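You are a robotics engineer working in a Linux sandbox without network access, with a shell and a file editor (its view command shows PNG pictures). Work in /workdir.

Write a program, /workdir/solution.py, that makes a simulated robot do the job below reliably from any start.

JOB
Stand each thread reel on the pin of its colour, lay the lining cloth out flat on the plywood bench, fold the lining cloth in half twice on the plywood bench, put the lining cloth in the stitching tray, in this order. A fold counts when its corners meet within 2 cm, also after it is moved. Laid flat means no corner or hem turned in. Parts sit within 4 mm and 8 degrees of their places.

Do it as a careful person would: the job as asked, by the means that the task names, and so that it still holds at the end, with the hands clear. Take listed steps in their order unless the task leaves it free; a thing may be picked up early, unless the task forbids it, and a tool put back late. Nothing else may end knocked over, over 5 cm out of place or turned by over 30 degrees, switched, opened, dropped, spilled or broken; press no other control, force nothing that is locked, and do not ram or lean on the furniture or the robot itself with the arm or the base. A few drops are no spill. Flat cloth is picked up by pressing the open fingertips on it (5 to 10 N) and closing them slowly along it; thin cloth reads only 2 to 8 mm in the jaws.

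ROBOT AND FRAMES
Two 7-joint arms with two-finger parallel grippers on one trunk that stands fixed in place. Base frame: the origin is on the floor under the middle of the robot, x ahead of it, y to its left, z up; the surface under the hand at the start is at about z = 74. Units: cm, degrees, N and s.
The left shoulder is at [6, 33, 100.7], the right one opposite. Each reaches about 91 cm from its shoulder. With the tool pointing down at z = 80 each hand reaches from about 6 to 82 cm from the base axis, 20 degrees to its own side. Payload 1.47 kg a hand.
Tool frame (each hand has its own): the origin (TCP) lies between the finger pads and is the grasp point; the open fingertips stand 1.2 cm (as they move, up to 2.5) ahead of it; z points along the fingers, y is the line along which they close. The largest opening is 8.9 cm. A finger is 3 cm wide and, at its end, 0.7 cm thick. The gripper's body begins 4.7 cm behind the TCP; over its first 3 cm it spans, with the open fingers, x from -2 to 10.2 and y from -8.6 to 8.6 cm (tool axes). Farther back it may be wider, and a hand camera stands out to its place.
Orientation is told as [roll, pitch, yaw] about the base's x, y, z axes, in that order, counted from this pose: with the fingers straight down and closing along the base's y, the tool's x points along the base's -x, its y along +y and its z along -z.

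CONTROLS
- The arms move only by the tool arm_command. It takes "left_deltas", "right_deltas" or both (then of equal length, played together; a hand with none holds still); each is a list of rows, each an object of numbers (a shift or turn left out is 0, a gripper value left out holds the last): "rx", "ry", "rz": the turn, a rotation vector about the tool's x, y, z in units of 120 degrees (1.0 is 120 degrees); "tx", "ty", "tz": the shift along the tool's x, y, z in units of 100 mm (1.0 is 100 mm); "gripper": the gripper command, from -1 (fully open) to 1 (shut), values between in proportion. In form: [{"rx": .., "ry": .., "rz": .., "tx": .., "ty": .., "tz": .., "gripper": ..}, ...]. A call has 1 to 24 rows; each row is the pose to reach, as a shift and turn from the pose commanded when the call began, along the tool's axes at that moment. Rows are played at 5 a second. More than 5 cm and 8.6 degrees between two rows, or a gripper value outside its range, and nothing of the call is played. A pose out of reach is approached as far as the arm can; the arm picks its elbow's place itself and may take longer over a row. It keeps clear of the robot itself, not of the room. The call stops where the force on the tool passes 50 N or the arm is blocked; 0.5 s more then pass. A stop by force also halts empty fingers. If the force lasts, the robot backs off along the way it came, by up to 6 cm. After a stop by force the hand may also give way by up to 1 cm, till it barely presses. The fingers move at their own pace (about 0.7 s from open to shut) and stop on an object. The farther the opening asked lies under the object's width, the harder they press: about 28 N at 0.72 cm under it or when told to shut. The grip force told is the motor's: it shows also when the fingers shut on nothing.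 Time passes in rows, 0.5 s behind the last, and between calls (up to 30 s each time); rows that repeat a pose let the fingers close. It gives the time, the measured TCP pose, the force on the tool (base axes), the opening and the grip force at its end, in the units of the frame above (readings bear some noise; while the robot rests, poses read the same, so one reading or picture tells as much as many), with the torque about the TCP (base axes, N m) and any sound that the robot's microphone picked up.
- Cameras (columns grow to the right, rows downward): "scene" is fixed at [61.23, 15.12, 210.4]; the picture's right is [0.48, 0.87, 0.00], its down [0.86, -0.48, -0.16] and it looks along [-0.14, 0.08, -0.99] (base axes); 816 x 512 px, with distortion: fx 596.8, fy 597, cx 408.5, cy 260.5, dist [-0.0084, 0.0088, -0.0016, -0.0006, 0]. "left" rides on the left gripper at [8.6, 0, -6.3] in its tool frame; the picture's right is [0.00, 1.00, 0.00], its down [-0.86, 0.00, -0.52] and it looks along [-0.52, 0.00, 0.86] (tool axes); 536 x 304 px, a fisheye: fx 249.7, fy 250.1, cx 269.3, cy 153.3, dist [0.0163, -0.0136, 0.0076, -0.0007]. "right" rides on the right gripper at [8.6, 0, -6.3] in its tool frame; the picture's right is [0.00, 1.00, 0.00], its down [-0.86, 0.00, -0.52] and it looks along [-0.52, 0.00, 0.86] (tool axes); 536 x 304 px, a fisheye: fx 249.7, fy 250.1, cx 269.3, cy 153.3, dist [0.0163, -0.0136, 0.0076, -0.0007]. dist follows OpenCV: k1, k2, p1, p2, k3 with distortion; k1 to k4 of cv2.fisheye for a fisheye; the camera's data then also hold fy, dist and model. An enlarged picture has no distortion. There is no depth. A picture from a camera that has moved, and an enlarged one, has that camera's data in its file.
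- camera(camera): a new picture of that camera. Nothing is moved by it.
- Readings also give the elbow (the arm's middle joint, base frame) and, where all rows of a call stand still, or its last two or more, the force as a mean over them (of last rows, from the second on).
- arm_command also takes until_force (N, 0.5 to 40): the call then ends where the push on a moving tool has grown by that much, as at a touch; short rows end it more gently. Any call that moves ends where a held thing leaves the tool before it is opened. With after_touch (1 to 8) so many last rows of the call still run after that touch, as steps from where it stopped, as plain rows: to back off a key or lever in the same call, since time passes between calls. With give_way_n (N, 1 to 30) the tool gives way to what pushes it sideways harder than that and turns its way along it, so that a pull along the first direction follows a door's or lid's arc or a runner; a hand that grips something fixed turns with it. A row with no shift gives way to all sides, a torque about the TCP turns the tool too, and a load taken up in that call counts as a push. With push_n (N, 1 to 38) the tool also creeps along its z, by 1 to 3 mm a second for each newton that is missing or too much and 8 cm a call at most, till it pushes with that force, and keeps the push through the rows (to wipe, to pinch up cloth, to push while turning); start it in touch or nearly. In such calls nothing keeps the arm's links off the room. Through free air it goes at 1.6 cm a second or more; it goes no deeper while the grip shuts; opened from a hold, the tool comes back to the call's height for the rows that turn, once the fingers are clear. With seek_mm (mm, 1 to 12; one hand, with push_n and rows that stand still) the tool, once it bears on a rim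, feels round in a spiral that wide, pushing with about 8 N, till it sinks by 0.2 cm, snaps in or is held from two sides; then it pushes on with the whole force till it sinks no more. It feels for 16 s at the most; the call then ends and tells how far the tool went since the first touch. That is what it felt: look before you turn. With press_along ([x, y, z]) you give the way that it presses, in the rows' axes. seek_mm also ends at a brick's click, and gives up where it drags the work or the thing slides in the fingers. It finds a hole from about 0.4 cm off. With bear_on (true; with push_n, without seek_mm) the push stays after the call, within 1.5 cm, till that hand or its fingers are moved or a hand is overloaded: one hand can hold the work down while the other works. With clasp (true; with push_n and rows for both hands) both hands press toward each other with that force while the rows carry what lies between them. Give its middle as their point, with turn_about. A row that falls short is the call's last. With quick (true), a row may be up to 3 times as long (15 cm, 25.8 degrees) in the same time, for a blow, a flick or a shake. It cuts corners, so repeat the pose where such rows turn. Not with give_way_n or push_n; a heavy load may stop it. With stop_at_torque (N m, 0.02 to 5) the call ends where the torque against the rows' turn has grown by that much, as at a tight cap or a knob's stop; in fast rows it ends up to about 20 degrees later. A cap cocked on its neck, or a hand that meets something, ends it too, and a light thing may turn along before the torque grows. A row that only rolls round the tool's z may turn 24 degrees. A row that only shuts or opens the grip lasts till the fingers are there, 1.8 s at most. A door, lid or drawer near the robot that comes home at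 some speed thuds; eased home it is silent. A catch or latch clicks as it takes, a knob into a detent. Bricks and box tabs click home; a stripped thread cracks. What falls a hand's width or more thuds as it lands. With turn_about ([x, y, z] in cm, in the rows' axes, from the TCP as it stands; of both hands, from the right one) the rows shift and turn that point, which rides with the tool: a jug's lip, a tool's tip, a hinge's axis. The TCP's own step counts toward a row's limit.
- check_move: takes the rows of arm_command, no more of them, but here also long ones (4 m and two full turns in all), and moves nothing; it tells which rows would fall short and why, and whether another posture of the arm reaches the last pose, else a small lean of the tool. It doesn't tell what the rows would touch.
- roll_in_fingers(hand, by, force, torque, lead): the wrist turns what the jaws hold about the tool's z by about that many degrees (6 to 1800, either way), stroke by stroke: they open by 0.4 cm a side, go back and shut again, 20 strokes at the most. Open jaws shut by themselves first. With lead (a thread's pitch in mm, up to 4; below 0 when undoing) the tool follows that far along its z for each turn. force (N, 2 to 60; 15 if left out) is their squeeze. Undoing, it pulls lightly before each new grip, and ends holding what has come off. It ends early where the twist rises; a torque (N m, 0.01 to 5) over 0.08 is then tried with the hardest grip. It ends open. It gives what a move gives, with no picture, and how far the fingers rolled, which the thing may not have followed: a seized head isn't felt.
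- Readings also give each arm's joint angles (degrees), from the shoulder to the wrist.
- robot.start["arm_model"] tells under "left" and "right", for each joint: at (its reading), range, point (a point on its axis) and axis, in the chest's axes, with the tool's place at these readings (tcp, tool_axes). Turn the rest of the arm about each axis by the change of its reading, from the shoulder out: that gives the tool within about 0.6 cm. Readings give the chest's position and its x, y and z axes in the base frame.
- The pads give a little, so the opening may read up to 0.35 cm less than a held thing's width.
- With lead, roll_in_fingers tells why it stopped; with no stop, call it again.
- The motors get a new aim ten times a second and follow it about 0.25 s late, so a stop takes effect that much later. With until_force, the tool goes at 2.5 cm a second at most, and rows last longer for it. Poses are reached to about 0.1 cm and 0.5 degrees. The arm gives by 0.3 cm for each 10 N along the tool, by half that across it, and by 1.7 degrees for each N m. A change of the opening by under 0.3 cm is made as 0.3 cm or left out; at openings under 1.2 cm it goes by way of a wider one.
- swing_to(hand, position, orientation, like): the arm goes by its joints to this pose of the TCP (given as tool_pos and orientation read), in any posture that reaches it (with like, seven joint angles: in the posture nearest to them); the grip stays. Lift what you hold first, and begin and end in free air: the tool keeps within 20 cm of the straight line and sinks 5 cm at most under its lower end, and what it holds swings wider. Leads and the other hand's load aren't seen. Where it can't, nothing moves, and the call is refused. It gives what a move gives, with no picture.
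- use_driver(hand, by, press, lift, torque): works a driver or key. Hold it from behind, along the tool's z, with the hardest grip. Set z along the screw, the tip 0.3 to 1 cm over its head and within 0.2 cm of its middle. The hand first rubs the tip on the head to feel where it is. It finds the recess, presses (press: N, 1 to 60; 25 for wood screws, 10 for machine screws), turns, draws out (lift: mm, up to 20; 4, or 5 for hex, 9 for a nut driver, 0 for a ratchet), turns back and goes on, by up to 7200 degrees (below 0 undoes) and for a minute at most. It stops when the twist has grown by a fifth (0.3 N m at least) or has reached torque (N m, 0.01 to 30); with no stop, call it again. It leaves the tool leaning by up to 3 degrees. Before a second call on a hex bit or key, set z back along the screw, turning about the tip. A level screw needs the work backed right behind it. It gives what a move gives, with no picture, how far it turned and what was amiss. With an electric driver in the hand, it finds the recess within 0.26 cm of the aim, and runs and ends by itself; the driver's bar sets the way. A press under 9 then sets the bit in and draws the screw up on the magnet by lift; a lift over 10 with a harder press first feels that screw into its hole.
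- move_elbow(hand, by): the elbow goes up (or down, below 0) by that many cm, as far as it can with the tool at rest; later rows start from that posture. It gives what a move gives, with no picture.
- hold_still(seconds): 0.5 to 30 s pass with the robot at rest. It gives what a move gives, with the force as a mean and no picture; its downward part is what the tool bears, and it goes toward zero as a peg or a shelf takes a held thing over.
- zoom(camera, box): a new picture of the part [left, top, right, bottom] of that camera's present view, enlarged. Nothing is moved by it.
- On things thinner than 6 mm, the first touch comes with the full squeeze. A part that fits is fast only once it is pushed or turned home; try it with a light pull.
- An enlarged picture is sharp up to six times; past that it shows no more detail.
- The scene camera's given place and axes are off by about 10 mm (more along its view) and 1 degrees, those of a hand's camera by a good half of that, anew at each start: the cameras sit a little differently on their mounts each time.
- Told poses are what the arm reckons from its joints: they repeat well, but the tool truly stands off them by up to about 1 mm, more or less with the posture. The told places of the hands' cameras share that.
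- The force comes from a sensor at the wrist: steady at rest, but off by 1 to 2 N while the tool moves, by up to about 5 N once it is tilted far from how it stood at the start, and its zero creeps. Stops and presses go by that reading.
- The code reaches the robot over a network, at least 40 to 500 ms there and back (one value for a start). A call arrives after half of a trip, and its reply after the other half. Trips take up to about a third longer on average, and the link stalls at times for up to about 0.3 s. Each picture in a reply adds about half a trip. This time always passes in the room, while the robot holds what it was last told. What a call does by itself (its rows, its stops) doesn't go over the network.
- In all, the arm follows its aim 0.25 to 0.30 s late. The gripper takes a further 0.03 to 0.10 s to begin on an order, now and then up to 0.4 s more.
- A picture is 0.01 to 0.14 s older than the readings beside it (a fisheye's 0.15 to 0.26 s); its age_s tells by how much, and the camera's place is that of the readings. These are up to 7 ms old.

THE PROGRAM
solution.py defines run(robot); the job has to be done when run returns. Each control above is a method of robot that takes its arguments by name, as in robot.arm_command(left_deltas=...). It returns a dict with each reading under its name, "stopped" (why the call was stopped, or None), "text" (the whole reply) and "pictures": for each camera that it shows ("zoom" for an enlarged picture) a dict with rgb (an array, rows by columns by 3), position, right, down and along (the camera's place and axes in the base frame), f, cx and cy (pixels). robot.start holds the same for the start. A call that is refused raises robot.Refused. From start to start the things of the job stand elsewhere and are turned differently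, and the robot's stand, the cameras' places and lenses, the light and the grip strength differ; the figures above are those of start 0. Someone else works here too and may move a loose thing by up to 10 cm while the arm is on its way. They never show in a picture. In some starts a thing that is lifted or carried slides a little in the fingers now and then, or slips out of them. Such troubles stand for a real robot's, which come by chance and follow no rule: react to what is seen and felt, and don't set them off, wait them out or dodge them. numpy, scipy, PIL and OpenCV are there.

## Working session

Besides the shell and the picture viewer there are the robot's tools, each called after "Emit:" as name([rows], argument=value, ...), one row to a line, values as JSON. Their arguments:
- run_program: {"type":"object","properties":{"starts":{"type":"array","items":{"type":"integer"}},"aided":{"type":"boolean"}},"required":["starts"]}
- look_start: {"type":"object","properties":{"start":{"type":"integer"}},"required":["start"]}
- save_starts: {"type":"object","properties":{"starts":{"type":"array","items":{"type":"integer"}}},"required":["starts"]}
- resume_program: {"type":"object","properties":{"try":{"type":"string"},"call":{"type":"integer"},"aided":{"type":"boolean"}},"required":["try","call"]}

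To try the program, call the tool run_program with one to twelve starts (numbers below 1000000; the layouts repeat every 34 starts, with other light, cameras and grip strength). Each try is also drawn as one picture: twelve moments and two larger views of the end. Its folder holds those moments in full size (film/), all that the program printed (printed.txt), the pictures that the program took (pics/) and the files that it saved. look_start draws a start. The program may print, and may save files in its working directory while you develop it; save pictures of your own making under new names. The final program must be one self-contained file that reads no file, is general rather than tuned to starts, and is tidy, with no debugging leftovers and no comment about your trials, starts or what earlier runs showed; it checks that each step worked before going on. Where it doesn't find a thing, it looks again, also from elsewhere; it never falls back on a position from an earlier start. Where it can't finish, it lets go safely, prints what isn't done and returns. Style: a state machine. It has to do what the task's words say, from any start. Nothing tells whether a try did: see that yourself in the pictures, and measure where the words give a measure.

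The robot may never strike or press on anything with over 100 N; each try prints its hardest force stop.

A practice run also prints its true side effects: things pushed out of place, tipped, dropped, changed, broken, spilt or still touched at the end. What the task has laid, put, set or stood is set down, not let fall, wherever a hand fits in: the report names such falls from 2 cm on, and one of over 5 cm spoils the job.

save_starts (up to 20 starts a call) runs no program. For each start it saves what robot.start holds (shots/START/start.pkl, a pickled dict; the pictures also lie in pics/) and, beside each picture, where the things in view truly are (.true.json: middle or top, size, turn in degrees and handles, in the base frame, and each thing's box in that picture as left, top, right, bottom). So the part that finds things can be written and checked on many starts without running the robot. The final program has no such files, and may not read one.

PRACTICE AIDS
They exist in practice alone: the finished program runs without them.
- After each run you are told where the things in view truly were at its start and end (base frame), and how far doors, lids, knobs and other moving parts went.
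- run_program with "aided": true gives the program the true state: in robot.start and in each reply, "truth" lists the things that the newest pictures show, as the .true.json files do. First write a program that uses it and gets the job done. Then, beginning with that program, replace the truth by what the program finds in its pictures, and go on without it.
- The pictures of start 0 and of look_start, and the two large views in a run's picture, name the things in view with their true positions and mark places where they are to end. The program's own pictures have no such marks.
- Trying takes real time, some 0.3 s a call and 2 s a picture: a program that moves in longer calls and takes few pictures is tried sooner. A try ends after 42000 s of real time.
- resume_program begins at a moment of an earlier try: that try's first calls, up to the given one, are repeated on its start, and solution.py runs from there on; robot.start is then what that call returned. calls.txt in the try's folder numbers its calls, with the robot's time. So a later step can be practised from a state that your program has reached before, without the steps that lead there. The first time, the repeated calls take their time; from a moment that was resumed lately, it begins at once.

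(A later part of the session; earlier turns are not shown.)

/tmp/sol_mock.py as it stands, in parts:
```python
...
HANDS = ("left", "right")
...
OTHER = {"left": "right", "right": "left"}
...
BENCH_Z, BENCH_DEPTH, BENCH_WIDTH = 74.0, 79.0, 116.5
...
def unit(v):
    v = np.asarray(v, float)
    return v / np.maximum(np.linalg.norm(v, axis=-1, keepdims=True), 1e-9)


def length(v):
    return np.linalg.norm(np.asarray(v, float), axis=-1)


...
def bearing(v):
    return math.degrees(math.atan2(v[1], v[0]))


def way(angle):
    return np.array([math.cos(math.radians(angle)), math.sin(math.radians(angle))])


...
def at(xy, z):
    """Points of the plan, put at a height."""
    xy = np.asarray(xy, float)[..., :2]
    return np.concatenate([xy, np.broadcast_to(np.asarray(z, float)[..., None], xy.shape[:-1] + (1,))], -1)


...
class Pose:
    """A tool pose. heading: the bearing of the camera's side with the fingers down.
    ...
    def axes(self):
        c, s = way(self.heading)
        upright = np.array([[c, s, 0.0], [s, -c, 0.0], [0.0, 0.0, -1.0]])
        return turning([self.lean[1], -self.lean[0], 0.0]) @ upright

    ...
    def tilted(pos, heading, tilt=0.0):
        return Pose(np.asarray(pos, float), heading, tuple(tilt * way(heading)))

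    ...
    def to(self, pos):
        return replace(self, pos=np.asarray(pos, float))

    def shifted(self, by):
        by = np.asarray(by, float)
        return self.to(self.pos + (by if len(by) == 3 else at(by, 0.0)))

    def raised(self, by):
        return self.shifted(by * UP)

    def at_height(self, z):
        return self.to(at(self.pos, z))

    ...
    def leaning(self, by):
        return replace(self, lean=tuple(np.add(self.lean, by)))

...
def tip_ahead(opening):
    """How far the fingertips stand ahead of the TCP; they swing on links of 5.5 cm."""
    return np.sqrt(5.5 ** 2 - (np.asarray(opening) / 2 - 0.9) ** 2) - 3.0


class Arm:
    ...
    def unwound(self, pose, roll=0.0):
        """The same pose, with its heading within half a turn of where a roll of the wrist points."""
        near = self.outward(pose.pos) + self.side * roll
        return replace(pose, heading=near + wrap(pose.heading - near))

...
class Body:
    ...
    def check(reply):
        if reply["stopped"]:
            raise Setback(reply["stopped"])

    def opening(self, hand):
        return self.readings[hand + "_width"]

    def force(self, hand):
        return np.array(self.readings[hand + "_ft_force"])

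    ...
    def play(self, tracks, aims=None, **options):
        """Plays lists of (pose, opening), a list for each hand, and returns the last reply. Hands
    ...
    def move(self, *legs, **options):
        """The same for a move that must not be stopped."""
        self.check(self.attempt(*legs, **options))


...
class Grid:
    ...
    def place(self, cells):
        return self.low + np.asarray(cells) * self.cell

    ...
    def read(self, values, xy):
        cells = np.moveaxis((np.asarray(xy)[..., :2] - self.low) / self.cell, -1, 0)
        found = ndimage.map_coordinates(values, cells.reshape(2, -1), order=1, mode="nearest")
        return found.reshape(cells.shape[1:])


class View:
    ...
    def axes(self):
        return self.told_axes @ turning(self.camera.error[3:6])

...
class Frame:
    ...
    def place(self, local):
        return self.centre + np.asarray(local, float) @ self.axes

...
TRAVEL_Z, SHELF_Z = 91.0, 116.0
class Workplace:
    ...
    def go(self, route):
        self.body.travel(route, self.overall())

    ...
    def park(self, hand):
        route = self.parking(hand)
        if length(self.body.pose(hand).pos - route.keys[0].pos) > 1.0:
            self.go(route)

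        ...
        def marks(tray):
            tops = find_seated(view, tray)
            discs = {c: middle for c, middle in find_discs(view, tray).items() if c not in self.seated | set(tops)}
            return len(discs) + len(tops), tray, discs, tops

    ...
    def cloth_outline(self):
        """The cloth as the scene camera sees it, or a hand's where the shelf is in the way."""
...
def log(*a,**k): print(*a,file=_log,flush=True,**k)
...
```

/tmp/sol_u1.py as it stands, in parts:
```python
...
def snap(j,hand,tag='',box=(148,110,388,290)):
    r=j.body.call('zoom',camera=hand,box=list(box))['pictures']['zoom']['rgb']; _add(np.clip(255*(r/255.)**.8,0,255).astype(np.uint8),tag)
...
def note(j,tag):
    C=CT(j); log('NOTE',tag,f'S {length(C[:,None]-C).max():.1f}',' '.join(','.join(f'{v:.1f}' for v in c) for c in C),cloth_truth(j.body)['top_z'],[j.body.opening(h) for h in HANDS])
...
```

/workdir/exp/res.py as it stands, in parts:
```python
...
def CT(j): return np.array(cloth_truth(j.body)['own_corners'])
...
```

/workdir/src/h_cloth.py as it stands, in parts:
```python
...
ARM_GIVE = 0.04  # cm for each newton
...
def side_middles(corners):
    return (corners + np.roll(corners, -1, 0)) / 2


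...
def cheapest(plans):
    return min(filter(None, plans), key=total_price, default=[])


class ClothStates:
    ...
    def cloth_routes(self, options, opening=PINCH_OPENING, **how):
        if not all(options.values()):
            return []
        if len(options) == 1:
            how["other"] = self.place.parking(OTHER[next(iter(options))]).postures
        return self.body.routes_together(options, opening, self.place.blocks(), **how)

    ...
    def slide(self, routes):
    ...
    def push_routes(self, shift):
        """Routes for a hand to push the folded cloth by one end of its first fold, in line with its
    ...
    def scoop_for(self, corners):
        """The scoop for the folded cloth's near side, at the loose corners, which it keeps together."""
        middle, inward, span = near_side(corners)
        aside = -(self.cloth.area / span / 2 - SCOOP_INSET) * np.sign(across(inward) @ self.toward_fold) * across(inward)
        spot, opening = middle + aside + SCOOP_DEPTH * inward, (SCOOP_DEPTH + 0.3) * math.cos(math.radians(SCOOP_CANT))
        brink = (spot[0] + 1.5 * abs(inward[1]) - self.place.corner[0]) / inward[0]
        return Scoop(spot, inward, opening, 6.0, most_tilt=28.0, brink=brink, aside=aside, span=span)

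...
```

```bash
cd /workdir; cat src/f_world.py; cat exp/dbg.py exp/quick.py exp/x12.py
```

```text
# ---------------------------------------------------------------- the workplace

HAND_CAMERA, HAND_CAMERA_AIM = np.array([8.6, 0.0, -6.3]), unit([-0.42, 0.0, 0.91])
TRAVEL_Z, SHELF_Z = 91.0, 116.0


class Workplace:
    """What is known of the bench and the things on it, and the ways to look at them."""

    def __init__(self, body):
        self.body = body
        pictures = body.robot.start["pictures"]
        self.cameras = {name: Camera(name, pictures[name]) for name in ("scene", *HANDS)}
        self.first_views = [self.view(name, pictures[name]) for name in self.cameras]
        self.corner = find_bench(self.first_views)
        self.doubt = 2.0
        self.tray = self.board = None
        self.standing, self.seated, self.heap = {}, set(), []
        self.parkings = {}

    @property
    def bounds(self):
        return self.corner, self.corner + [BENCH_DEPTH, BENCH_WIDTH]

    def pin(self, colour):
        return self.tray.place(PINS[COLOURS.index(colour)])

    def seat(self, colour):
        """Where the top of a reel is on its pin."""
        return at(self.pin(colour), SEATED_TOP_Z)

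    def reel_tops(self, but=None):
        tops = {**self.standing, **{colour: self.seat(colour) for colour in self.seated}}
        return [top for colour, top in tops.items() if colour != but]

    def ground(self, xy):
        """The height of what a reel stands on at a place."""
        if (np.abs(self.tray.local(xy)) < TRAY_HALF).all():
            return DISC_Z if self.tray.local(xy)[1] > PIN_ROW - 3.4 else TRAY_FLOOR_Z
        on_board = self.board and (np.abs(self.board.local(xy)) < BOARD_HALF).all()
        return BENCH_Z + BOARD_THICKNESS if on_board else BENCH_Z

    def furniture(self):
        """The walls along the bench's left and far edges, the shelf on struts over its far right
        corner, the robot's own stand and all that is behind it."""
        (_, right), (far, left) = self.bounds
        return [block((50.0, left + 50.3), (200.0, 50.0), rounding=self.doubt),
                block((far + 50.0, 0.0), (50.0, 200.0), rounding=self.doubt),
                block((far, right), (28.5, 35.0), 130.0, 113.5, rounding=self.doubt),
                *[block((far, right + aside), (out, 1.0), 130.0, low, rounding=self.doubt)
                  for aside in (3.2, 31.7) for out, low in ((8.0, 103.0), (15.0, 107.0), (22.0, 110.5))],
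                block((4.0, 0.0), (11.5, 48.0), BENCH_Z + 0.1),
                block((-5.0, 0.0), rounding=3.0),
                block((-67.0, 0.0), (50.0, 200.0))]

    def blocks(self, but=None):
        """All that the hands must keep off, but for one reel."""
        blocks = self.furniture() + self.heap
        blocks += [block(top, top=top[2], rounding=REEL_RADIUS) for top in self.reel_tops(but)]
        blocks += [block(pin, top=PIN_TOP_Z, rounding=0.3) for pin in self.tray.place(PINS)] + self.board_blocks()
        x, y = np.subtract(TRAY_HALF, 0.5)
        for middle, half in (((x, 0), (0, y)), ((-x, 0), (0, y)), ((0, -y), (x, 0)), ((0, y), (x, 0))):
            blocks.append(block(self.tray.place(middle), half, TRAY_RIM_Z, yaw=self.tray.yaw, rounding=0.5))
        return blocks + [block(self.pin("white"), (x, 3.4), DISC_Z, yaw=self.tray.yaw)]

    def board_blocks(self):
        board = self.board
        return [block(board.centre, BOARD_HALF, BENCH_Z + BOARD_THICKNESS, yaw=board.yaw)] if board else []

    def bare(self, points, margin=0.5):
        """How far points of the bench are from its front edge, the board, and a margin round the tray."""
        blocks = [block(self.tray.centre, TRAY_HALF, yaw=self.tray.yaw, rounding=margin), *self.board_blocks()]
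        return np.minimum(gaps(at(points, BENCH_Z / 2), blocks), points[..., 0] - self.corner[0])

    def in_tray(self, points):
        return (np.abs(self.tray.local(points) - TRAY_BAY) < np.add(TRAY_BAY_HALF, 0.5)).all()

    def overall(self, height=86.0):
        """The furniture, and a layer over the whole bench that covers whatever may be on it."""
        return self.furniture() + [block(np.mean(self.bounds, 0), (BENCH_DEPTH / 2, BENCH_WIDTH / 2), height)]

    def go(self, route):
        self.body.travel(route, self.overall())

    def view(self, name, picture):
        body = self.body
        arms = [body.arm[h].balls(body.joints(h)[None], body.opening(h)) for h in HANDS]
        return View(self.cameras[name], picture, [ball for middles, radii in arms for ball in zip(middles[0], radii)])

    def look(self, name):
        return self.view(name, self.body.call("camera", camera=name)["pictures"][name])

    def look_closer(self, points):
        """An enlarged picture of the scene that covers some points."""
        whole = self.first_views[0]
        pixels = whole.pixels(points, anywhere=True).reshape(-1, 2)
        low = np.clip(pixels.min(0), 0, whole.size - 60)
        box = [int(v) for v in (*low, *np.clip(pixels.max(0), low + 60, whole.size))]
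        return self.view("scene", self.body.call("zoom", camera="scene", box=box)["pictures"]["zoom"])

    def nearer_hand(self, point):
        return min(HANDS, key=lambda hand: length(point[:2] - self.body.arm[hand].shoulder[:2]))

    def look_at(self, hand, target, turn=0.0, tilt=25.0, distance=28.0):
        """Points a hand's camera at a target, as nearly from the asked side as the arm can."""
        outward = self.body.arm[hand].outward(target)
        options = []
        for t, lean, far in itertools.product(range(-100, 101, 20), (0, 12, 25, 40, 55), (0, 5, 12)):
            pose = Pose.tilted(target, outward + t, lean)
            pose = pose.shifted(-pose.axes @ (HAND_CAMERA + (distance + far) * HAND_CAMERA_AIM))
            behind = max(0.0, self.corner[0] - pose.pos[0])
            options.append((abs(t - turn) + abs(lean - tilt) + 4 * far + 10 * behind, [pose]))
        self.go(self.body.best_route(hand, options, MAX_OPENING, self.overall()))
        return self.look(hand)

    def parking(self, hand):
        """A place on a hand's own side, out of the other's way and the scene camera's view."""
        if (hand, self.doubt) not in self.parkings:
            arm, options = self.body.arm[hand], []
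            for facing, reach, z in itertools.product(range(-20, 61, 10), (25, 30, 36), (95, 101)):
                pos = at(arm.shoulder[:2] + reach * way(SIDE[hand] * facing), z)
                options.append((2 * abs(reach - 30) - z / 3 - facing, [Pose.tilted(pos, SIDE[hand] * (facing - 15))]))
            lane = Grid(self.corner + [2.0, 20.0], self.corner + [50.0, 97.0], 1.5).points(BENCH_Z)

            def price(route):
                middles, radii = arm.balls(route.postures, PINCH_OPENING)
                view = View(self.cameras["scene"], self.first_views[0].picture, zip(middles[0], radii))
                return route.price + 3 * view.hidden(lane).sum()

            routes = self.body.routes(hand, options, MAX_OPENING, self.overall())
            self.parkings[hand, self.doubt] = min(routes, key=lambda route: (route.room < 0, price(route)))
        return self.parkings[hand, self.doubt]

    def park(self, hand):
        route = self.parking(hand)
        if length(self.body.pose(hand).pos - route.keys[0].pos) > 1.0:
            self.go(route)

    def loose_tops(self, view, reach=200.0):
        """The reel tops over the bench in a view but for those at the pins, which a pin on a pale disc may feign."""
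        low, high = np.clip(view.position[:2] + [[-reach], [reach]], *self.bounds)
        pins = self.tray.place(PINS)
        return [(top, colour) for top, colour in find_reel_tops(view, low - 1.0, high + 1.0)
                if length(pins - view.slid(top, DISC_Z)[:2]).min() > DISC_RADIUS
                and length(pins - view.slid(top, SEATED_TOP_Z)[:2]).min() > REEL_RADIUS]

    def calibrate(self, views):
        """Adjusts the cameras and the places of tray and reels till all their lines of sight meet."""
        tops = [(view, top, colour) for view in views for top, colour in self.loose_tops(view)]
        named = [(top, colour) for view, top, colour in tops if colour and length(top - view.position) < 70.0]
        reels = {colour: np.median([top for top, c in named if c == colour], 0) for _, colour in named}
        sightings = []
        for view in views:
            tray = find_tray(view, self.tray.centre - 30.0, self.tray.centre + 30.0)
            seen = {COLOURS.index(colour): disc for colour, disc in (find_discs(view, tray) if tray else {}).items()}
            for k, guess in enumerate(reels.values(), len(PINS)):
                near = min((top for v, top, _ in tops if v is view), key=lambda t: length(t - guess), default=guess + 9)
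                if length(near - guess) < (4.5 if view.camera.name == "scene" else 3.0):
                    seen[k] = near
            if seen:
                sightings.append((view, list(seen), view.pixels(list(seen.values()), anywhere=True)))
        doubts = np.concatenate([camera.doubt for camera in self.cameras.values()])

        def misses(unknowns, heights, height_doubt, tolerance):
            errors, tray, places = np.split(unknowns, [len(doubts), len(doubts) + 3])
            for camera, error in zip(self.cameras.values(), errors.reshape(3, -1)):
                camera.error = error
            self.tray, self.standing = Frame(tray[:2], tray[2]), dict(zip(reels, places.reshape(-1, 3)))
            marks = np.vstack([at(self.tray.place(PINS), DISC_Z), places.reshape(-1, 3)])
            off = np.vstack([view.pixels(marks[seen], anywhere=True) - pixels for view, seen, pixels in sightings]) / 0.5
            off /= np.sqrt(1 + length(off) / tolerance + (length(off) / (3 * tolerance)) ** 2)[:, None]
            return np.concatenate([errors / doubts, (places[2::3] - heights) / height_doubt, off.ravel()])

        unknowns = np.concatenate([0 * doubts, self.tray.centre, [self.tray.yaw], *reels.values()])
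        for height_doubt, tolerance in ((0.5, 20.0), (0.03, 3.0)):
            heights = np.array([self.ground(self.standing.get(c, reels[c])) + REEL_HEIGHT for c in reels])
            unknowns = least_squares(misses, unknowns, args=(heights, height_doubt, tolerance), max_nfev=10).x
            misses(unknowns, heights, height_doubt, tolerance)
            self.board = find_board([v for v in views if v.camera.name != "right"], *self.bounds, self.tray)
        self.corner, self.doubt = find_bench(self.first_views + views[-1:]), 0.0

    def fit_tray(self, middles):
        """Moves the tray so that its pins are under the middles of their colours."""
        if middles:
            own = np.array([PINS[COLOURS.index(colour)] for colour in middles])
            seen = np.array(list(middles.values()))[:, :2]
            yaw = bearing((own[:, 0] - own[:, 0].mean()) @ seen) if len(middles) > 2 else self.tray.yaw
            self.tray = Frame(seen.mean(0) - Frame(np.zeros(2), yaw).place(own.mean(0)), yaw)

    def note_tray(self, view):
        """Brings the tray's place up to date. Returns the free discs and the seated tops that show."""
        def marks(tray):
            tops = find_seated(view, tray)
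            discs = {c: middle for c, middle in find_discs(view, tray).items() if c not in self.seated | set(tops)}
            return len(discs) + len(tops), tray, discs, tops

        found = marks(self.tray)
        if found[0] < 3:
            middle = self.pin("white")
            rough = find_tray(view, middle - 28.0, middle + 28.0, self.seated, self.tray.yaw + np.arange(-60, 61, 2))
            found = max(found, marks(rough or self.tray), key=lambda option: option[0])
        _, self.tray, discs, tops = found
        self.fit_tray({**discs, **tops})
        return discs, tops

    def note_board(self, view):
        board = self.board and find_board([view], *self.bounds, self.tray)
        if board and 1.5 < length(board.centre - self.board.centre) < 12.0:
            self.board = board

    def note_reels(self, view):
        """Brings the places of the standing reels in a hand's view up to date. Returns their colours."""
        seen = set()
        for top, colour in self.loose_tops(view, 26.0):
            z = self.ground(top) + REEL_HEIGHT
            if gaps(at(top, BENCH_Z), self.heap) > 2.0 or top[2] < z + 0.7:
                top = view.slid(top, z)
            lost = set(COLOURS) - self.seated - set(self.standing)
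            known = [c for c, old in self.standing.items() if length((top - old)[:2]) < 2.4]
            if known and colour not in lost:
                colour = known[0]
            elif len(lost) == 1 and not colour:
                colour, = lost
            if colour and colour not in self.seated | seen:
                self.standing = {c: old for c, old in self.standing.items() if c not in known} | {colour: top}
                seen.add(colour)
        return seen

    def note_heap(self, view):
        """Covers the cloth with blocks that grow higher toward its middle."""
        grid = Grid(*self.bounds, 0.5)
        inside = ndimage.distance_transform_edt(largest_patch(cloth_share(view.tones_at(grid.points(76.0))) > 0.5))
        cells = np.argwhere(inside[::7, ::7] > 1) * 7
        self.heap = [block(grid.place(cell), top=min(83.0, 77.5 + 0.6 * inside[tuple(cell)]), rounding=2.0)
                     for cell in cells]

    def cloth_outline(self):
        """The cloth as the scene camera sees it, or a hand's where the shelf is in the way."""
        with suppress(NoWay):
            self.park("left")
        for hand in reversed(HANDS):
            self.park(hand)
        grid = Grid(self.bounds[0] - 4.0, self.bounds[1], 0.5)
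        points = grid.points(BENCH_Z)
        scene = self.look("scene")
        self.note_tray(scene)
        self.note_board(scene)
        points = points[largest_patch(cloth_share(scene.tones_at(points)) > 0.5)]
        if not len(points):
            raise Setback("the lining cloth is not to be seen")
        around, middle = points[::5, None] + at(4.0 * spokes(8), 0.0), points.mean(0)
        z = self.ground(middle) + CLOTH_THICKNESS
        if self.in_tray(middle) and gaps(scene.slid(around, SHELF_Z), self.furniture()).min() < 0:
            bay = at(self.tray.place(TRAY_BAY), z)
            return Outline(self.look_at(self.nearer_hand(bay), bay, tilt=12.0, distance=38.0), bay - 26.0, bay + 26.0, z)
        return Outline(self.look_closer(around), points.min(0) - 4.0, points.max(0) + 4.0, z)


import time as _time, json as _json, traceback as _tb
np.set_printoptions(precision=2,suppress=True,linewidth=200)
_t0=_time.time()
_log=open('log.txt','w')
_n=[0]
LIMIT=[3300,900]
class _Watchdog(BaseException): pass
_states=[0]; _cloth=[0]
def log(*a,**k): print(*a,file=_log,flush=True,**k)
def truth(b,name): return [t for t in b.readings.get('truth',[]) if t['name']==name]
def cloth_truth(b):
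    c=truth(b,'lining cloth')
    return c[0] if c else None
_jl=open('joints.jsonl','w')
_call=Body.call
def _logged(self,control,**a):
    if _time.time()-_t0>LIMIT[0] or _n[0]>LIMIT[1]:
        log('WATCHDOG'); raise _Watchdog()
    _n[0]+=1; before={h:self.joints(h) for h in HANDS}
    try: r=_call(self,control,**a)
    except self.robot.Refused as e:
        log(f'  #{_n[0]} REFUSED',e); raise
    _jl.write(_json.dumps({'n':_n[0],'control':control,'args':a,**{k:v for k,v in r.items() if k not in('pictures',)}})+'\n'); _jl.flush()
    if control in('camera','zoom'):
        log(f"  #{_n[0]} {control} {a['camera']}")
        for p in r['pictures'].values(): p['n']=_n[0]
        return r
    s=f"  #{_n[0]} [{r.get('time_s',0):.1f}s real {_time.time()-_t0:.0f} cpu {_time.process_time():.0f}] {control[:5]} { {k:v for k,v in a.items() if isinstance(v,(int,float))} or ''}"
    for h in HANDS:
        if h+'_deltas' in a or a.get('hand')==h:
            p=self.pose(h); s+=f" {h[0].upper()} {p.pos} h{p.heading:.0f} l{np.round(p.lean)} w{self.opening(h)} F{self.force(h)} T{np.round(np.array(r[h+'_wrist_torque'])@p.axes,2)}"
            if 'like' in a: s+=f" dq {np.abs(self.joints(h)-before[h]).max():.0f} off {np.abs(self.joints(h)-a['like']).max():.1f}"
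    log(s)
    ex=[l for l in r['text'].split('\n') if not l.startswith(('left_','right_','chest','time_s','left joints','right joints','taken','stops so far','hardest'))]
    if ex: log('       ',' '.join(ex)[:260])
    c=cloth_truth(self)
    if c and _cloth[0] and control=='arm_command': log('      C',' '.join(','.join(map(str,p)) for p in c['own_corners']),c['lies_open'],c['top_z'])
    return r
Body.call=_logged
_enter=Job.enter
def _entered(self,state):
    _states[0]+=1
    if _states[0]>600 or _time.time()-_t0>LIMIT[0]:
        log('WATCHDOG'); raise _Watchdog()
    log('STATE',state.__name__,*([self.colour,self.hand,self.tilt,self.spot] if 'reel' in state.__name__ else []))
    try: nxt=_enter(self,state)
    except (Setback,self.body.robot.Refused) as e:
        log('SETBACK',e); raise
    except Exception:
        log('CRASH',_tb.format_exc()); raise
    if state.__name__=='begin_cloth': _cloth[0]=1
    if state.__name__=='look_at_cloth':
        o=self.cloth; c=cloth_truth(self.body)
        log(f'  LOOK #{_n[0]} area {o.area:.0f} sides {o.sides} uneven {o.unevenness:.1f} folds {self.cloth_steps-1 if self.cloth_steps else None} stuck {self.tries["stuck"]}',c and (c['lies_open'],c['own_corners']))
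    if state.__name__ in('survey','begin_cloth'):
        p=self.place
        for c in p.cameras.values(): log('CAM',c.name,c.error)
        log('PLACE',p.corner,p.tray,p.board,p.standing)
        _json.dump({'cams':{c.name:[c.error.tolist(),c.wood.tolist()] for c in p.cameras.values()},'corner':p.corner.tolist(),'tray':[*p.tray.centre,p.tray.yaw],'board':p.board and [*p.board.centre,p.board.yaw]},open('calib.json','w'))
    if state.__name__=='find_reel': log('  LYING',self.lying,self.place.standing.get(self.colour))
    if self.body.readings.get('truth') and 'reel' in state.__name__ and state.__name__ not in('choose_reel','plan_reel'):
        log('  TRUTH',[(*t['centre'],t['tilt']) for t in truth(self.body,'thread reel')])
    return nxt
Job.enter=_entered
_pinch=Job.pinch
def _pinched(self,grips):
    _pinch(self,grips)
    for h,(p,t) in grips.items(): log(f'  PINCH {h} spot {p.spot} in {bearing(p.sweep):.0f} ridge {not p.anchored} open {p.opening} F {p.force} h{t.heading:.0f} lean {np.round(t.lean)} -> w {self.body.opening(h)}')
Job.pinch=_pinched
_trail=Job.trail_down
def _trailed(self,steps,*a):
    h=next(iter(steps[0])); d=steps[-1][h].tips-steps[-5][h].tips
    log(f'  TRAIL hands {len(steps[0])} dir {bearing(d):.0f} run {length(d[:2]):.0f}',*[f'{h} {p.tips} h{p.heading:.0f} l{np.round(p.lean)} hung h{steps[-5][h].heading:.0f} l{np.round(steps[-5][h].lean)}' for h,p in steps[-1].items()])
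    return _trail(self,steps,*a)
Job.trail_down=_trailed
_run=run
def run(robot):
    try: _run(robot)
    except _Watchdog: print('WATCHDOG')

# practice only: stand the loose reels aside instead of pinning them
def _choose(self):
    p=self.place
    for c in COLOURS:
        if self.tries[c]<8 and (c not in p.standing or p.standing[c][1]<p.board.centre[1]-5):
            self.colour=c; self.tries[c]+=1
            if c not in p.standing: return self.find_reel
            for tilt in GRIP_TILTS:
                if not self.reel_route('left',p.standing[c],tilt,REEL_OPENING): continue
                for x in (52,58,46,64,40):
                    s=at([x,p.board.centre[1]+10],79.6)
                    if min(length(s[:2]-t[:2]) for t in p.standing.values())>5 and self.reel_route('left',s,tilt,REEL_OPENING):
                        self.hand,self.tilt,self.spot='left',tilt,s; return self.take_reel
            return self.choose_reel
    return self.begin_cloth
_choose.__name__='choose_reel'
Job.choose_reel=_choose

LIMIT[:]=[3000,3000]
_look=Job.look_at_cloth
def _look2(self):
    n=_look(self); log('  MISFIT',*[f'{self.misfit(k):.2f}' for k in range(3)],f'bare {self.place.bare(self.cloth.rim).min():.1f}')
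    if n is None: log('DONE'); raise _Watchdog()
    return n
_look2.__name__='look_at_cloth'
Job.look_at_cloth=_look2
P['gates']=(1.0,1.4,1.5,2.0)
MOST_SECONDS=9000
```

```bash
cd /workdir; cat dev/z.sh; echo ----; cat exp/res.py; echo ----; cat exp/u3.py; echo ----; cat exp/wlib.py | head -80; echo ----; cat exp/slib.py | head -80; cat dev/f2s.py
```

```text
#!/bin/bash
cd /workdir; echo "Q=dict($2)" > exp/q.py; ./build.sh exp/dbg.py exp/res.py exp/wlib.py exp/slib.py exp/q.py exp/$1.py
----

MOMENTS={}
MOMENTS['074_start9:122']={'cams': {'scene': [[-0.21596368973652835, 0.04055866839079676, 0.6812712704215488, -0.2229467222302335, 0.0552974086418969, -0.1062363853677146, 0.0653566537030294], [5.014997959136963, 0.1335315704345703, -0.25928258895874023]], 'left': [[0.09870690356005093, 0.9216045625161126, -0.03303291600039953, 0.15161193917917107, -0.12573934084722244, 0.3318802428645862, 0.2491022734102416], [5.097259044647217, 0.09584808349609375, -0.23841094970703125]], 'right': [[-0.11344922754574518, -0.3581884857477035, -0.9625799193264681, -0.29259338964681575, 0.3102936893722169, -0.6274643839801365, -0.11096712366936703], [5.106330394744873, 0.12088155746459961, -0.2480168342590332]]}, 'corner': [25.0, -62.5], 'tray': [55.601643259671015, -36.00890767462269, 105.53908657446229], 'board': [44.0, 35.5, 177.0], 't': 304.3}
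MOMENTS['074_start32:179']={'cams': {'scene': [[0.277321978345881, 0.06489311372100348, -0.18080779937544644, 0.7050039121823751, 0.1612905022180133, 0.3469699459719965, -0.17061666056348562], [4.905487060546875, 0.13815021514892578, -0.299405574798584]], 'left': [[-0.14861234750045538, 0.1692335179842617, -0.11342600818124139, -0.3152805360912884, -0.4632320077690259, 0.8618330546926947, 0.4163827206746871], [4.859783172607422, 0.16589689254760742, -0.293912410736084]], 'right': [[0.19191732174754675, -0.3301173385837855, -1.2743309909535474, -0.008993146244459656, 0.2098118360886102, -0.15986776316375256, 0.0051013087052572785], [4.862411022186279, 0.18739748001098633, -0.3248610496520996]]}, 'corner': [25.0, -42.5], 'tray': [53.11064933909741, -10.409366455192396, 7.413727708055446], 'board': [47.5, 54.5, 3.0], 't': 406.0}
MOMENTS['074_start5:216']={'cams': {'scene': [[0.07368781446741858, -0.3595487007710693, -0.5987874752417756, 0.11489562728034729, 0.022894358193211426, -0.07769147635853808, -0.3276561250592184], [4.791478633880615, 0.1849222183227539, -0.3395071029663086]], 'left': [[-0.18455007019458078, 0.034282086326187455, 0.12429204040879671, -0.6716565609199654, 0.6509815649521132, 0.4043058800512257, 0.20395851166636664], [4.977148532867432, 0.14864063262939453, -0.32811594009399414]], 'right': [[0.2238312442914681, 0.06205854258006558, -0.4391114333988637, -0.07903568789039558, -0.1873455469640734, 0.6201322386470305, -0.08066795424008477], [4.882306098937988, 0.18610239028930664, -0.3502025604248047]]}, 'corner': [20.0, -57.5], 'tray': [68.58261330176707, -28.12411858908636, 43.97932777467706], 'board': [40.0, 40.5, 3.0], 't': 496.6}
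MOMENTS['074_start32:203']={'cams': {'scene': [[0.277321978345881, 0.06489311372100348, -0.18080779937544644, 0.7050039121823751, 0.1612905022180133, 0.3469699459719965, -0.17061666056348562], [4.905487060546875, 0.13815021514892578, -0.299405574798584]], 'left': [[-0.14861234750045538, 0.1692335179842617, -0.11342600818124139, -0.3152805360912884, -0.4632320077690259, 0.8618330546926947, 0.4163827206746871], [4.859783172607422, 0.16589689254760742, -0.293912410736084]], 'right': [[0.19191732174754675, -0.3301173385837855, -1.2743309909535474, -0.008993146244459656, 0.2098118360886102, -0.15986776316375256, 0.0051013087052572785], [4.862411022186279, 0.18739748001098633, -0.3248610496520996]]}, 'corner': [25.0, -42.5], 'tray': [53.11064933909741, -10.409366455192396, 7.413727708055446], 'board': [47.5, 54.5, 3.0], 't': 481.2}
MOMENTS['084_start9:165']={**MOMENTS['074_start9:122'],'t':400.}
MOMENTS['086_start9:x']={**MOMENTS['074_start9:122'],'t':470.}
class _Proxy:
    def __init__(s,r,start): s._r,s.start=r,start
    def __getattr__(s,k): return getattr(s._r,k)
def resumed(robot):
    st=dict(robot.start); st.update(robot.hold_still(seconds=.5)); pics={}
    for c in('left','right','scene'):
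        r=robot.camera(camera=c); pics[c]=r['pictures'][c]
    st['pictures']=pics; st['truth']=r.get('truth',[])
    name=Q.get('m') or min(MOMENTS,key=lambda k:abs(MOMENTS[k]['t']+2-st['time_s'])); M=MOMENTS[name]; log('MOMENT',name,st['time_s'])
    global find_bench,_t0
    _t0=_time.time()
    fb=find_bench; find_bench=lambda v:np.array(M['corner'])
    j=Job(_Proxy(robot,st)); p=j.place; find_bench=fb
    for c,(e,w) in M['cams'].items(): p.cameras[c].error=np.array(e); p.cameras[c].wood=np.array(w,np.float32)
    p.doubt=0.; p.tray=Frame(np.array(M['tray'][:2]),M['tray'][2]); p.board=M['board'] and Frame(np.array(M['board'][:2]),M['board'][2])
    for t in truth(j.body,'stitching tray'):
        if 'centre' in t and length(np.array(t['centre'][:2])-p.tray.centre)>1.5: log('TRAY MOVED',t)
    for c,t in zip(COLOURS,truth(j.body,'thread reel')):
        if t['centre'][2]>78.5: p.seated=set(COLOURS)
        else: p.standing[c]=np.array(t['centre'])+[0,0,2.8]
    _json.dump({k:v for k,v in M.items() if k!='t'},open('calib.json','w'))
    j.begin_cloth(); _cloth[0]=1
    return name,j
def CT(j): return np.array(cloth_truth(j.body)['own_corners'])
def run(robot):
    try: experiment(*resumed(robot))
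    except _Watchdog: print('WATCHDOG')
    except Exception: log('CRASH',_tb.format_exc()); print(_tb.format_exc()[-600:])
----
def _td(self,steps,speed):
    *hung,touch,drag,low,down=steps; b=self.body; h=next(iter(down)); o=OTHER[h]
    log('NOTE route',h,*[f'{s[h].tips} h{s[h].heading:.0f} l{np.round(s[h].lean)}' for s in steps])
    def sn(tag):
        note(self,tag); p=b.pose(h).tips; _add(self.place.look_closer(p+np.array([[x,y,z] for x in(-13,13) for y in(-13,13) for z in(0,-12)])).picture['rgb'],tag); snap(self,h,tag,(68,0,468,300))
    b.move(*hung,{'wait':1.},speed=1.4*speed); sn('hung')
    b.move(touch,drag,speed=speed); sn('drag')
    b.move(low,speed=speed); b.move(down,until_force=TOUCH); sn('down')
if Q.get('film'): Job.trail_down=_td
def experiment(name,j):
    P['gates']=(1.,2.,3.,3.); P.update(Q); P.update(Q.get(name,{}))
    j.cloth=j.place.cloth_outline(); j.folds=2; j.trailed=way(180.)
    C=CT(j)[:,:2].mean(0); M=side_middles(j.cloth.corners); k=int(np.argmax(M[:,1]))%2; d=unit(M[k]-M[k+2]); j.toward_fold=d*np.sign(d@(M.mean(0)-C))
    nxt=look(j,'start')
    if Q.get('pat'): j.enter(j.pat_ends); nxt=look(j,'pat')
    for n in range(Q.get('steps',9)):
        if nxt is None or nxt==j.lift_cloth: break
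        tag=nxt.__name__; nxt=j.enter(nxt)
        if nxt==j.look_at_cloth: nxt=look(j,tag)
----

from PIL import Image
_shots=[]
def _add(r,tag):
    s=min(400/r.shape[1],300/r.shape[0]); im=np.zeros((300,400,3),np.uint8); r=cv2.resize(r,None,fx=s,fy=s,interpolation=cv2.INTER_AREA)[:300,:400]; im[:r.shape[0],:r.shape[1]]=r
    cv2.putText(im,tag,(4,16),0,.5,(255,255,0),1); _shots.append(im); sheet()
def snap(j,hand,tag='',box=(148,110,388,290)):
    r=j.body.call('zoom',camera=hand,box=list(box))['pictures']['zoom']['rgb']; _add(np.clip(255*(r/255.)**.8,0,255).astype(np.uint8),tag)
def snap_at(j,hand,point,tag='',half=60):
    v=j.place.view(hand,j.body.call('camera',camera=hand)['pictures'][hand]); c=v.pixels(np.array(point,float),anywhere=True); c=np.clip(c,[half*4/3,half],[535-half*4/3,303-half])
    snap(j,hand,tag,[int(x) for x in(c[0]-half*4/3,c[1]-half,c[0]+half*4/3,c[1]+half)])
def snap_scene(j,tag=''):
    c=j.cloth.rim; _add(j.place.look_closer(at(c[::5,None]+4*spokes(8),74.)).picture['rgb'],tag)
def sheet(n=4):
    s=_shots+[0*_shots[0]]*(-len(_shots)%n)
    Image.fromarray(np.vstack([np.hstack(s[k:k+n]) for k in range(0,len(s),n)])).save('sheet.png')
def CT(j): return np.array(cloth_truth(j.body)['own_corners'])
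def note(j,tag):
    C=CT(j); log('NOTE',tag,f'S {length(C[:,None]-C).max():.1f}',' '.join(','.join(f'{v:.1f}' for v in c) for c in C),cloth_truth(j.body)['top_z'],[j.body.opening(h) for h in HANDS])
def scooping(turn,spot,z,opening):
    """the lower finger's tip at a spot"""
    y=turn.axes[:,1]; y=y*np.sign(y[2])
    return turn.touching(at(spot+opening/2*y[:2],z),opening)
def goto(j,hand,poses,opening=6.):
    r=j.body.best_route(hand,[(k,p if isinstance(p,list) else [p]) for k,p in enumerate(poses)],opening,j.place.blocks()); j.body.travel(r,j.place.overall(80.)); return r
def ruck(j,hand,spot,sweep,op,to,force):
    b=j.body; pinch=Pinch(spot,sweep,op,force,most_tilt=7)
    R=j.cloth_routes({hand:j.pinch_options(hand,[pinch],way(0.),lambda p,t:[(0.,[])])}); j.approach(R); turn=R[0].note[1]
    aims,heights=j.press({hand:R[0].note},{hand:op}); z=heights[hand]
    steps=[(o,z) for o in(op,*np.linspace(op,to,round(1.5+1.6*(op-to))),to)]+[(to+.4,z+.8),(to+1.,z+2.),(to+1.5,z+4.),(to+1.5,z+7.),(to+1.5,z+10)]
    b.check(b.play({hand:[(pinch.pose(turn,o,h),o) for o,h in steps]},aims))
def strokes(j,grips,plan,rise,tags=True):
    """plan: for each hand the (from,to) openings of its strokes"""
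    b=j.body; aims,heights=j.press(grips,{h:plan[h][0][0] for h in grips}); tracks={}
    n=len(next(iter(plan.values())))
    for k in range(n):
        for h,(pinch,turn) in grips.items():
            op,to=plan[h][k]; z=heights[h]; steps=[]
            if k: was=plan[h][k-1][1]; steps=[(was,BENCH_Z+.3),(was+.5,BENCH_Z+.9),((was+op)/2,BENCH_Z+1.1),(op,BENCH_Z+1.1),(op,BENCH_Z+1.1),(op,BENCH_Z+.4),(op,z)]
            steps+=[(o,z) for o in(op,*np.linspace(op,to,8),to)]
            tracks[h]=[(pinch.pose(turn,o,y),o) for o,y in steps]
        b.check(b.play(tracks,aims)); aims={h:t[-1][0] for h,t in tracks.items()}
        if tags: snap(j,'right',f'stroke {k}',(168,130,368,280)); note(j,'stroke')
    for h,(pinch,turn) in grips.items():
        to=plan[h][-1][1]; tracks[h]=[(pinch.pose(turn,o,BENCH_Z+y),o) for o,y in[(to,.3),(to,rise),(to,rise),*[(o,rise) for o in np.linspace(to,0,6)],(0,rise),(0,rise)]]
    b.check(b.play(tracks,aims)); j.holding=dict(grips)
    if tags: snap(j,'right','shut',(168,130,368,280)); snap(j,'left','shut',(168,130,368,280)); note(j,'shut')
----

def look(j,tag):
    nxt=j.enter(j.look_at_cloth); note(j,tag); snap_scene(j,tag); return nxt
def about_anchor(turn,anchor,inward,opening,cant):
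    pose=turn.leaning(cant*inward); y=pose.axes[:,1]; y=y*np.sign(y[:2]@inward)
    return pose.to(anchor-opening/2*y-tip_ahead(opening)*pose.axes[:,2])
def push(j,over=2.1,force=4.):
    C=j.cloth.corners; M=side_middles(C); k=int(np.argmin(M[:,0])); along=unit(C[k-1]-C[k-2]); inward=unit(M[k-2]-M[k])
    dist=M[k][0]-(j.place.corner[0]-over); gap=1.2
    pinch=Pinch(M[k-2]+(1.5+gap)*inward,along,8.,force,most_tilt=7)
    R=cheapest(j.cloth_routes({h:j.slide_options(h,[pinch],-(dist/inward[0]+gap)*inward)}) for h in HANDS)
    j.slide(R)
def scoop(j,depth=3.6,cant=28.,force=6.,lean=30.,back_cant=0.):
    b=j.body; C=j.cloth.corners; M=side_middles(C); k=int(np.argmin(M[:,0])); u=across(unit(C[k-3]-C[k])); span=length(M[k-2]-M[k])
    A=at(M[k]+depth*u,BENCH_Z+.3); c=math.cos(math.radians(cant)); o0=(depth+.8)*c; o1=(depth-.3)*c
    bay=j.place.tray.place(TRAY_BAY); hang=span-depth+1.5; R=None
    for _,back,gate,quarter in sorted(j.entries(A[:2],-u),key=lambda e:length(e[2]-A[:2])+25*(e[3]==1)):
        half,over=TRAY_BAY_HALF[quarter%2],(SEATED_TOP_Z if quarter==1 else TRAY_RIM_Z)+6.5
        goal=bay-(half-depth-min(3.,2*half-span-2.5))*back; plans=[]
        path=[(gate-2*back,SEATED_TOP_Z+hang,0.),(gate-2*back,BENCH_Z+hang+.5,10.),(gate-9*back,over+3,lean),(bay+(half-6.5)*back,over+1,lean),(goal+2.5*back,TRAY_FLOOR_Z+4.,lean),(goal,TRAY_FLOOR_Z+1.,lean)]
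        for h in HANDS:
            opts=[]
            for side,tilt,other in itertools.product((90,-90),(0,10,-10,20,-20),(0,1)):
                turn=b.arm[h].unwound(Pose.tilted(A,bearing(u)+side,0.)); sw=wrap(bearing(-back)-bearing(-u)); sw-=360*np.sign(sw)*other
                if tilt: continue
                g=about_anchor(turn,A,u,o0,cant); up=about_anchor(turn,A,u,0.,0.)
                keys=[g.shifted([3.,0,0]).at_height(TRAVEL_Z),g.shifted(-3*g.axes[:,2]),g,up,up.shifted(at(1.*u,5.)),up.shifted(at(6*u,hang)),up.shifted(at(8*u,hang+7.))]
                keys+=[Pose(A,turn.heading+sw,tuple(-l*back)).touching(at(p,z)) for p,z,l in path]
                opened=keys[-1].touching(at(goal+0*back,TRAY_FLOOR_Z+1.),3.)
                opts.append((abs(sw)/20,keys+[opened,opened.at_height(TRAVEL_Z)],turn))
            plans.append(j.cloth_routes({h:opts}))
        R=cheapest(plans)
        if R: break
    if not R: log('NOTE no route'); return
    r,=R; h=r.hand; turn=r.note; K=r.keys; j.place.park(OTHER[h]); j.place.go(r)
    b.move({h:K[1],'open':{h:o0}}); free=b.force(h)[2]; b.move({h:K[2]},speed=4.); log('NOTE push',b.force(h)[2]-free); snap(j,h,'down')
    A2=A-UP*ARM_GIVE*max(force-(b.force(h)[2]-free),-5)
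    def rows(a,bb,n,A=A2): return [(about_anchor(turn,A,u,o,cc),o) for o,cc in np.linspace(a,bb,n)]
    t=rows((o0,cant),(o0,cant),2)+rows((o0,cant),(o1,cant),4)+rows((o1,cant),(o1,back_cant),7)
    b.check(b.play({h:t},{h:K[2]})); snap(j,h,f'upright F{b.force(h)[2]-free:.0f}'); note(j,'upright')
    t2=rows((o1,back_cant),(.8,0),7)+rows((.5,0),(0,0),4,A+.2*UP)
    b.check(b.play({h:t2},{h:t[-1][0]})); snap(j,h,f'w{b.opening(h)}'); note(j,'shut'); j.holding={h:None}
    b.attempt({h:K[4],'speed':6.},*[{h:p} for p in K[5:7]],speed=10.); snap(j,h,'hang',(108,40,428,280)); note(j,'hang')
    b.attempt(*[{h:p} for p in K[7:-2]],speed=10.); snap(j,h,'in',(108,40,428,280)); note(j,'in')
    j.release({h:K[-3]},{h:K[-2]},3.)
import sys,re,glob,json,numpy as np
np.set_printoptions(precision=1,suppress=True)
out=[]
for d in sorted(sum([glob.glob(f'/workdir/runs/{r}_start*') for r in sys.argv[1:]],[])):
    L=open(d+'/log.txt').read().split('\n'); C=None; st=''; J=None
    for i,l in enumerate(L):
        if l.startswith('  LOOK'):
            m=re.search(r'#(\d+) area (\d+) .*uneven (\S+) folds (\S+) stuck \d+ (.*)',l); t=eval(m[5]); C=t and np.array(t[1]); n=m[1]
        if l.startswith('STATE'): st=l.split()[1]
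        if l.startswith('  PINCH') and st=='fold_again' and C is not None:
            J=J or {(r:=json.loads(x))['n']:r for x in open(d+'/joints.jsonl')}
            m=re.search(r'PINCH (\w+) spot \[\s*(\S+)\s+(\S+)\s*\] in (\S+) .*open (\S+) F (\S+) h(\S+) lean \[(.*)\] -> w (\S+)',l); h=m[1]
            s=np.array([float(m[2]),float(m[3])]); a=np.radians(float(m[4])); u=np.array([np.cos(a),np.sin(a),0]); v=np.array([-u[1],u[0],0])
            k=np.argsort(np.linalg.norm(C[:,:2]-s,axis=1))[:2]; k=k[np.argsort(C[k,2])]
            N=[int(re.search(r'#(\d+)',x)[1]) for x in L[i-14:i] if 'arm_c' in x]; n0=[q for q in N if 'until_force' in J[q]['args']][-1]
            F=np.subtract(J[N[-2]][h+'_ft_force'],J[n0][h+'_ft_force']); T=100*np.subtract(J[N[-2]][h+'_wrist_torque'],J[n0][h+'_wrist_torque']); rz=74-J[N[-2]][h+'_tool_pos'][2]
            r=np.array([(rz*F[0]-T[1])/F[2],(T[0]+rz*F[1])/F[2],0])
            C2=np.array([list(map(float,p.split(','))) for p in L[i-1].split()[1:5]])
            out.append((float(m[9]),f"{d.split('/')[-1][:3]} {d.split('start')[-1]:>2} #{n} {h[0]} in {m[4]:>3} o {m[5][:3]} lean {m[8]:9} W {m[9]:4} depth {(s-C[k,:2])@u[:2]} z {C[k,2]-74} Fz {F[2]:.0f} Fu {F@u:.1f} cop {r@u:.1f} side {r@v:.1f} moved {np.linalg.norm(C2[k,:2]-C[k,:2],axis=1)}"))
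for o in sorted(out): print(o[1])
```

```bash
cd /workdir; cat > exp/u4.py <<'EOF'

def popq():
    L=open('/workdir/exp/queue.txt').read().split('\n'); L=[l for l in L if l.strip()]
    try: open('/workdir/exp/queue.txt','w').write('\n'.join(L[1:]))
    except Exception as e: log('NOTE cannot write',e)
    return eval('dict('+L[0]+')')
def jaw(j,h,tag):
    p=j.body.pose(h); C=CT(j); r=(C-p.tips)@p.axes; r[:,2]*=-1
    log('NOTE',tag,f'S {length(C[:,None]-C).max():.1f} w {j.body.opening(h)} up',r[j.order,2].round(1),'x',r[j.order,0].round(1),'y',r[j.order,1].round(1))
def spose(spot,sweep,turn,opening,z,cant):
    pose=turn.leaning(cant*sweep); x,y,ahead=pose.axes.T
    anchor=at(spot,BENCH_Z+1.5*abs(x[2]))+(z-BENCH_Z)*ahead/ahead[2]
    return pose.to(anchor-opening/2*y*np.sign(y[:2]@sweep)-tip_ahead(opening)*ahead)
def setup(j):
    j.cloth=j.place.cloth_outline(); j.folds=2; j.trailed=way(180.)
    C=CT(j)[:,:2].mean(0); M=side_middles(j.cloth.corners); k=int(np.argmax(M[:,1]))%2; d=unit(M[k]-M[k+2]); j.toward_fold=d*np.sign(d@(M.mean(0)-C))
def experiment(name,j):
    q=popq(); log('NOTE Q',q); b=j.body
    setup(j); j.order=np.argsort(CT(j)[:,2]); note(j,'start')
    if q.get('push'):
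        s=j.scoop_for(j.cloth.corners); j.slide(j.push_routes(-4*q['push']*unit(s.aside)-q['push']*s.sweep)); setup(j); note(j,'pushed')
    s=j.scoop_for(j.cloth.corners); u=s.sweep; C=CT(j); hem=np.median(C[:,:2]@u)
    D,c0,c1,F=q.get('D',4.2),q.get('c0',20.),q.get('c1',0.),q.get('F',6.)
    spot=s.spot+(hem+D-s.spot@u)*u; brink=(spot[0]+1.5*abs(u[1])-j.place.corner[0])/u[0]
    o0=(D+q.get('gap',.5))/math.cos(math.radians(c0)) if q.get('wide') else (D+.3)*math.cos(math.radians(c0))
    log('NOTE overhang',D-brink,'brink',brink,'o0',o0,'layers',((C[:,:2]@u-hem)[j.order]).round(1))
    opts={}
    for h in HANDS:
        o=[]
        for side in(90,-90):
            turn=b.arm[h].unwound(Pose.tilted(at(spot,BENCH_Z),bearing(u)+side,0.)); g=spose(spot,u,turn,o0,BENCH_Z,c0); sh=spose(spot,u,turn,0.,BENCH_Z+.5,c1)
            o.append((0.,[g.at_height(TRAVEL_Z),g,sh,sh.raised(8.)],turn))
        opts[h]=j.cloth_routes({h:o},o0)
    R=cheapest(opts.values())
    if not R: log('NOTE no route'); return
    r,=R; h=r.hand; turn=r.note; j.place.park(OTHER[h]); j.place.go(r); log('NOTE hand',h,turn.heading,r.room)
    P_=lambda o,z,c:spose(spot,u,turn,o,z,c)
    b.move({h:r.keys[1].raised(7.),'open':{h:o0}}); b.move({h:P_(o0,BENCH_Z+2.2,c0)},speed=8.); free=b.force(h)[2]
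    z=BENCH_Z+q.get('z0',0.); b.move({h:P_(o0,z,c0)},speed=4.); aim=P_(o0,z,c0); push=b.force(h)[2]-free
    z-=ARM_GIVE*max(F-push,-10) if F else 0.; log('NOTE push',push,z); snap(j,h,'down')
    pressed,ease=q.get('pressed',1.4),q.get('ease',.4)
    touch=np.clip((brink+.4)/math.cos(math.radians(c0)),q.get('tmin',2.2),o0)
    def rows(marks): return [(P_(*st),st[0]) for a,bb in zip(marks,marks[1:]) for st in np.linspace(a,bb,max(5,int(abs(a[2]-bb[2])/5)+1))]
    if q.get('direct'):
        t=rows([(o0,z,c0),(o0/2,z,c0),(1.4,z,c0)]); b.check(b.play({h:t},{h:aim})); jaw(j,h,'near'); snap(j,h,'near')
        t2=[(P_(o,z+.2,c0),o) for o in(1.,.5,0,0,0,0)]
    else:
        t=rows([(o0,z,c0),(touch,z,c0),(touch,z,c1)]); b.check(b.play({h:t},{h:aim})); jaw(j,h,'upright'); snap(j,h,'upright'); aim=t[-1][0]
        t=rows([(touch,z,c1),(pressed,z,c1)]); b.check(b.play({h:t},{h:aim})); jaw(j,h,'pressed'); snap(j,h,'pressed')
        e=P_(pressed,BENCH_Z+ease,c1); t2=[(e,o) for o in((pressed,2.2,2.2,1.6,1.,.4,0,0,0) if q.get('reopen',1) else (pressed,1.,.4,0,0,0))]
    b.check(b.play({h:t2},{h:t[-1][0]})); jaw(j,h,'shut'); snap(j,h,'shut')
    p=b.pose(h); b.move({h:p.shifted(at(1.*u,5.))},speed=8.); jaw(j,h,'lift5'); snap(j,h,'lift5')
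    if q.get('high',1):
        p=b.pose(h); b.move({h:replace(p,lean=(0.,0.)).shifted(at(9.*u,18.))},speed=12.); jaw(j,h,'hang'); snap(j,h,'hang')
EOF
cat > exp/queue.txt <<'EOF'
D=4.2
D=3.3
D=2.6
EOF
dev/z.sh u4 ""; cat dev/last.sh
```

```text
#!/bin/bash
cd /workdir; d=$(ls -d runs/* | tail -1); echo $d $(date +%H:%M); grep -E "PINCH|LOOK|SETB|CRASH|Error|NOTE" $d/log.txt | sed -E 's/(uneven \S+ folds \S+).*/\1/' | cut -c1-230 | uniq | tail -${1:-12}; cp $d/sheet.png tmp/a.png
```

Emit:
resume_program(try="084_start9", call=165, aided=true)

```text
start 9: the program ran to its end; ended at 441 s after 21 calls; force stops 0; side effects: lining is still touched; picture: runs/090_start9/film.png
truly, at the start (base frame, cm): stitching tray middle [55.5, -36.1, 76.7], turned 106.0 degrees; thread reel middle [40.3, 48.7, 76.8], turned 136.0 degrees; thread reel middle [60.4, 38.8, 76.8], turned 157.0 degrees; thread reel middle [43.8, 34.9, 77.7], turned -94.0 degrees; thread reel middle [50.0, 34.4, 77.7], turned -94.0 degrees; thread reel middle [37.8, 26.0, 76.8], turned 85.0 degrees; lining cloth middle [52.6, 5.1, 76.2], its own corners [[56.8, 11.5, 74.1], [63.7, 3.3, 74.8], [47.3, -6.2, 74.1], [41.2, 14.5, 74.1]], 27% lying open; plywood bench top [64.5, -4.3, 74.0], turned -90.0 degrees; stitching tray top [58.9, -35.1, 74.5], turned 106.0 degrees; reel board middle [43.8, 34.9, 74.4], turned -94.0 degrees
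truly, at the end (base frame, cm): stitching tray middle [55.5, -36.1, 76.7], turned 106.0 degrees; thread reel middle [40.3, 48.7, 76.8], turned 136.0 degrees; thread reel middle [60.4, 38.8, 76.8], turned 157.0 degrees; thread reel middle [43.8, 34.9, 77.7], turned -94.0 degrees; thread reel middle [50.0, 34.4, 77.7], turned -94.0 degrees; thread reel middle [58.0, 45.5, 76.8], turned 111.0 degrees; lining cloth middle [36.7, -0.3, 87.9], its own corners [[37.2, 4.1, 99.1], [37.1, 4.6, 99.0], [37.3, 3.6, 100.9], [37.2, 4.8, 99.0]], 8% lying open; plywood bench top [64.5, -4.3, 74.0], turned -90.0 degrees; stitching tray top [58.9, -35.1, 74.5], turned 106.0 degrees; reel board middle [43.8, 34.9, 74.4], turned -94.0 degrees
```

```bash
cd /workdir; cat exp/queue.txt; dev/last.sh 30 | cut -c1-200
```

```text
D=3.3
D=2.6runs/090_start9 09:00
NOTE Q {'D': 4.2}
NOTE start S 1.8 23.8,4.3,74.3 23.9,4.9,74.2 23.7,4.1,75.8 24.1,5.0,74.6 75.8 [8.01, 3.52]
NOTE overhang 1.1531214716680376 brink 3.0468785283319626 o0 4.228616793536588 layers [ 0.  -0.   0.2 -0.1]
NOTE hand left -90.88614298481484 3.5231624090604168
NOTE push 7.2 74.048
NOTE upright S 1.6 w 3.48 up [1.2 1.4 1.2 2.6] x [-1.9 -1.4 -2.1 -1.3] y [1.6 1.6 1.4 1.2]
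NOTE pressed S 2.5 w 1.36 up [1.3 1.3 1.1 3.2] x [-1.9 -1.4 -2.1 -0.8] y [-0.1 -0.3 -0.3 -0.5]
NOTE shut S 2.3 w 0.33 up [1.5 1.6 1.4 3.4] x [-1.9 -1.4 -2.1 -0.9] y [ 0.1 -0.   0.  -0.1]
NOTE lift5 S 2.2 w 0.33 up [1.4 1.6 1.4 3.3] x [-1.9 -1.4 -2.1 -1. ] y [ 0.1  0.1  0.  -0.1]
NOTE hang S 2.2 w 0.33 up [1.5 1.6 1.4 3.3] x [-1.9 -1.4 -2.1 -0.9] y [ 0.1  0.1 -0.  -0.2]
```

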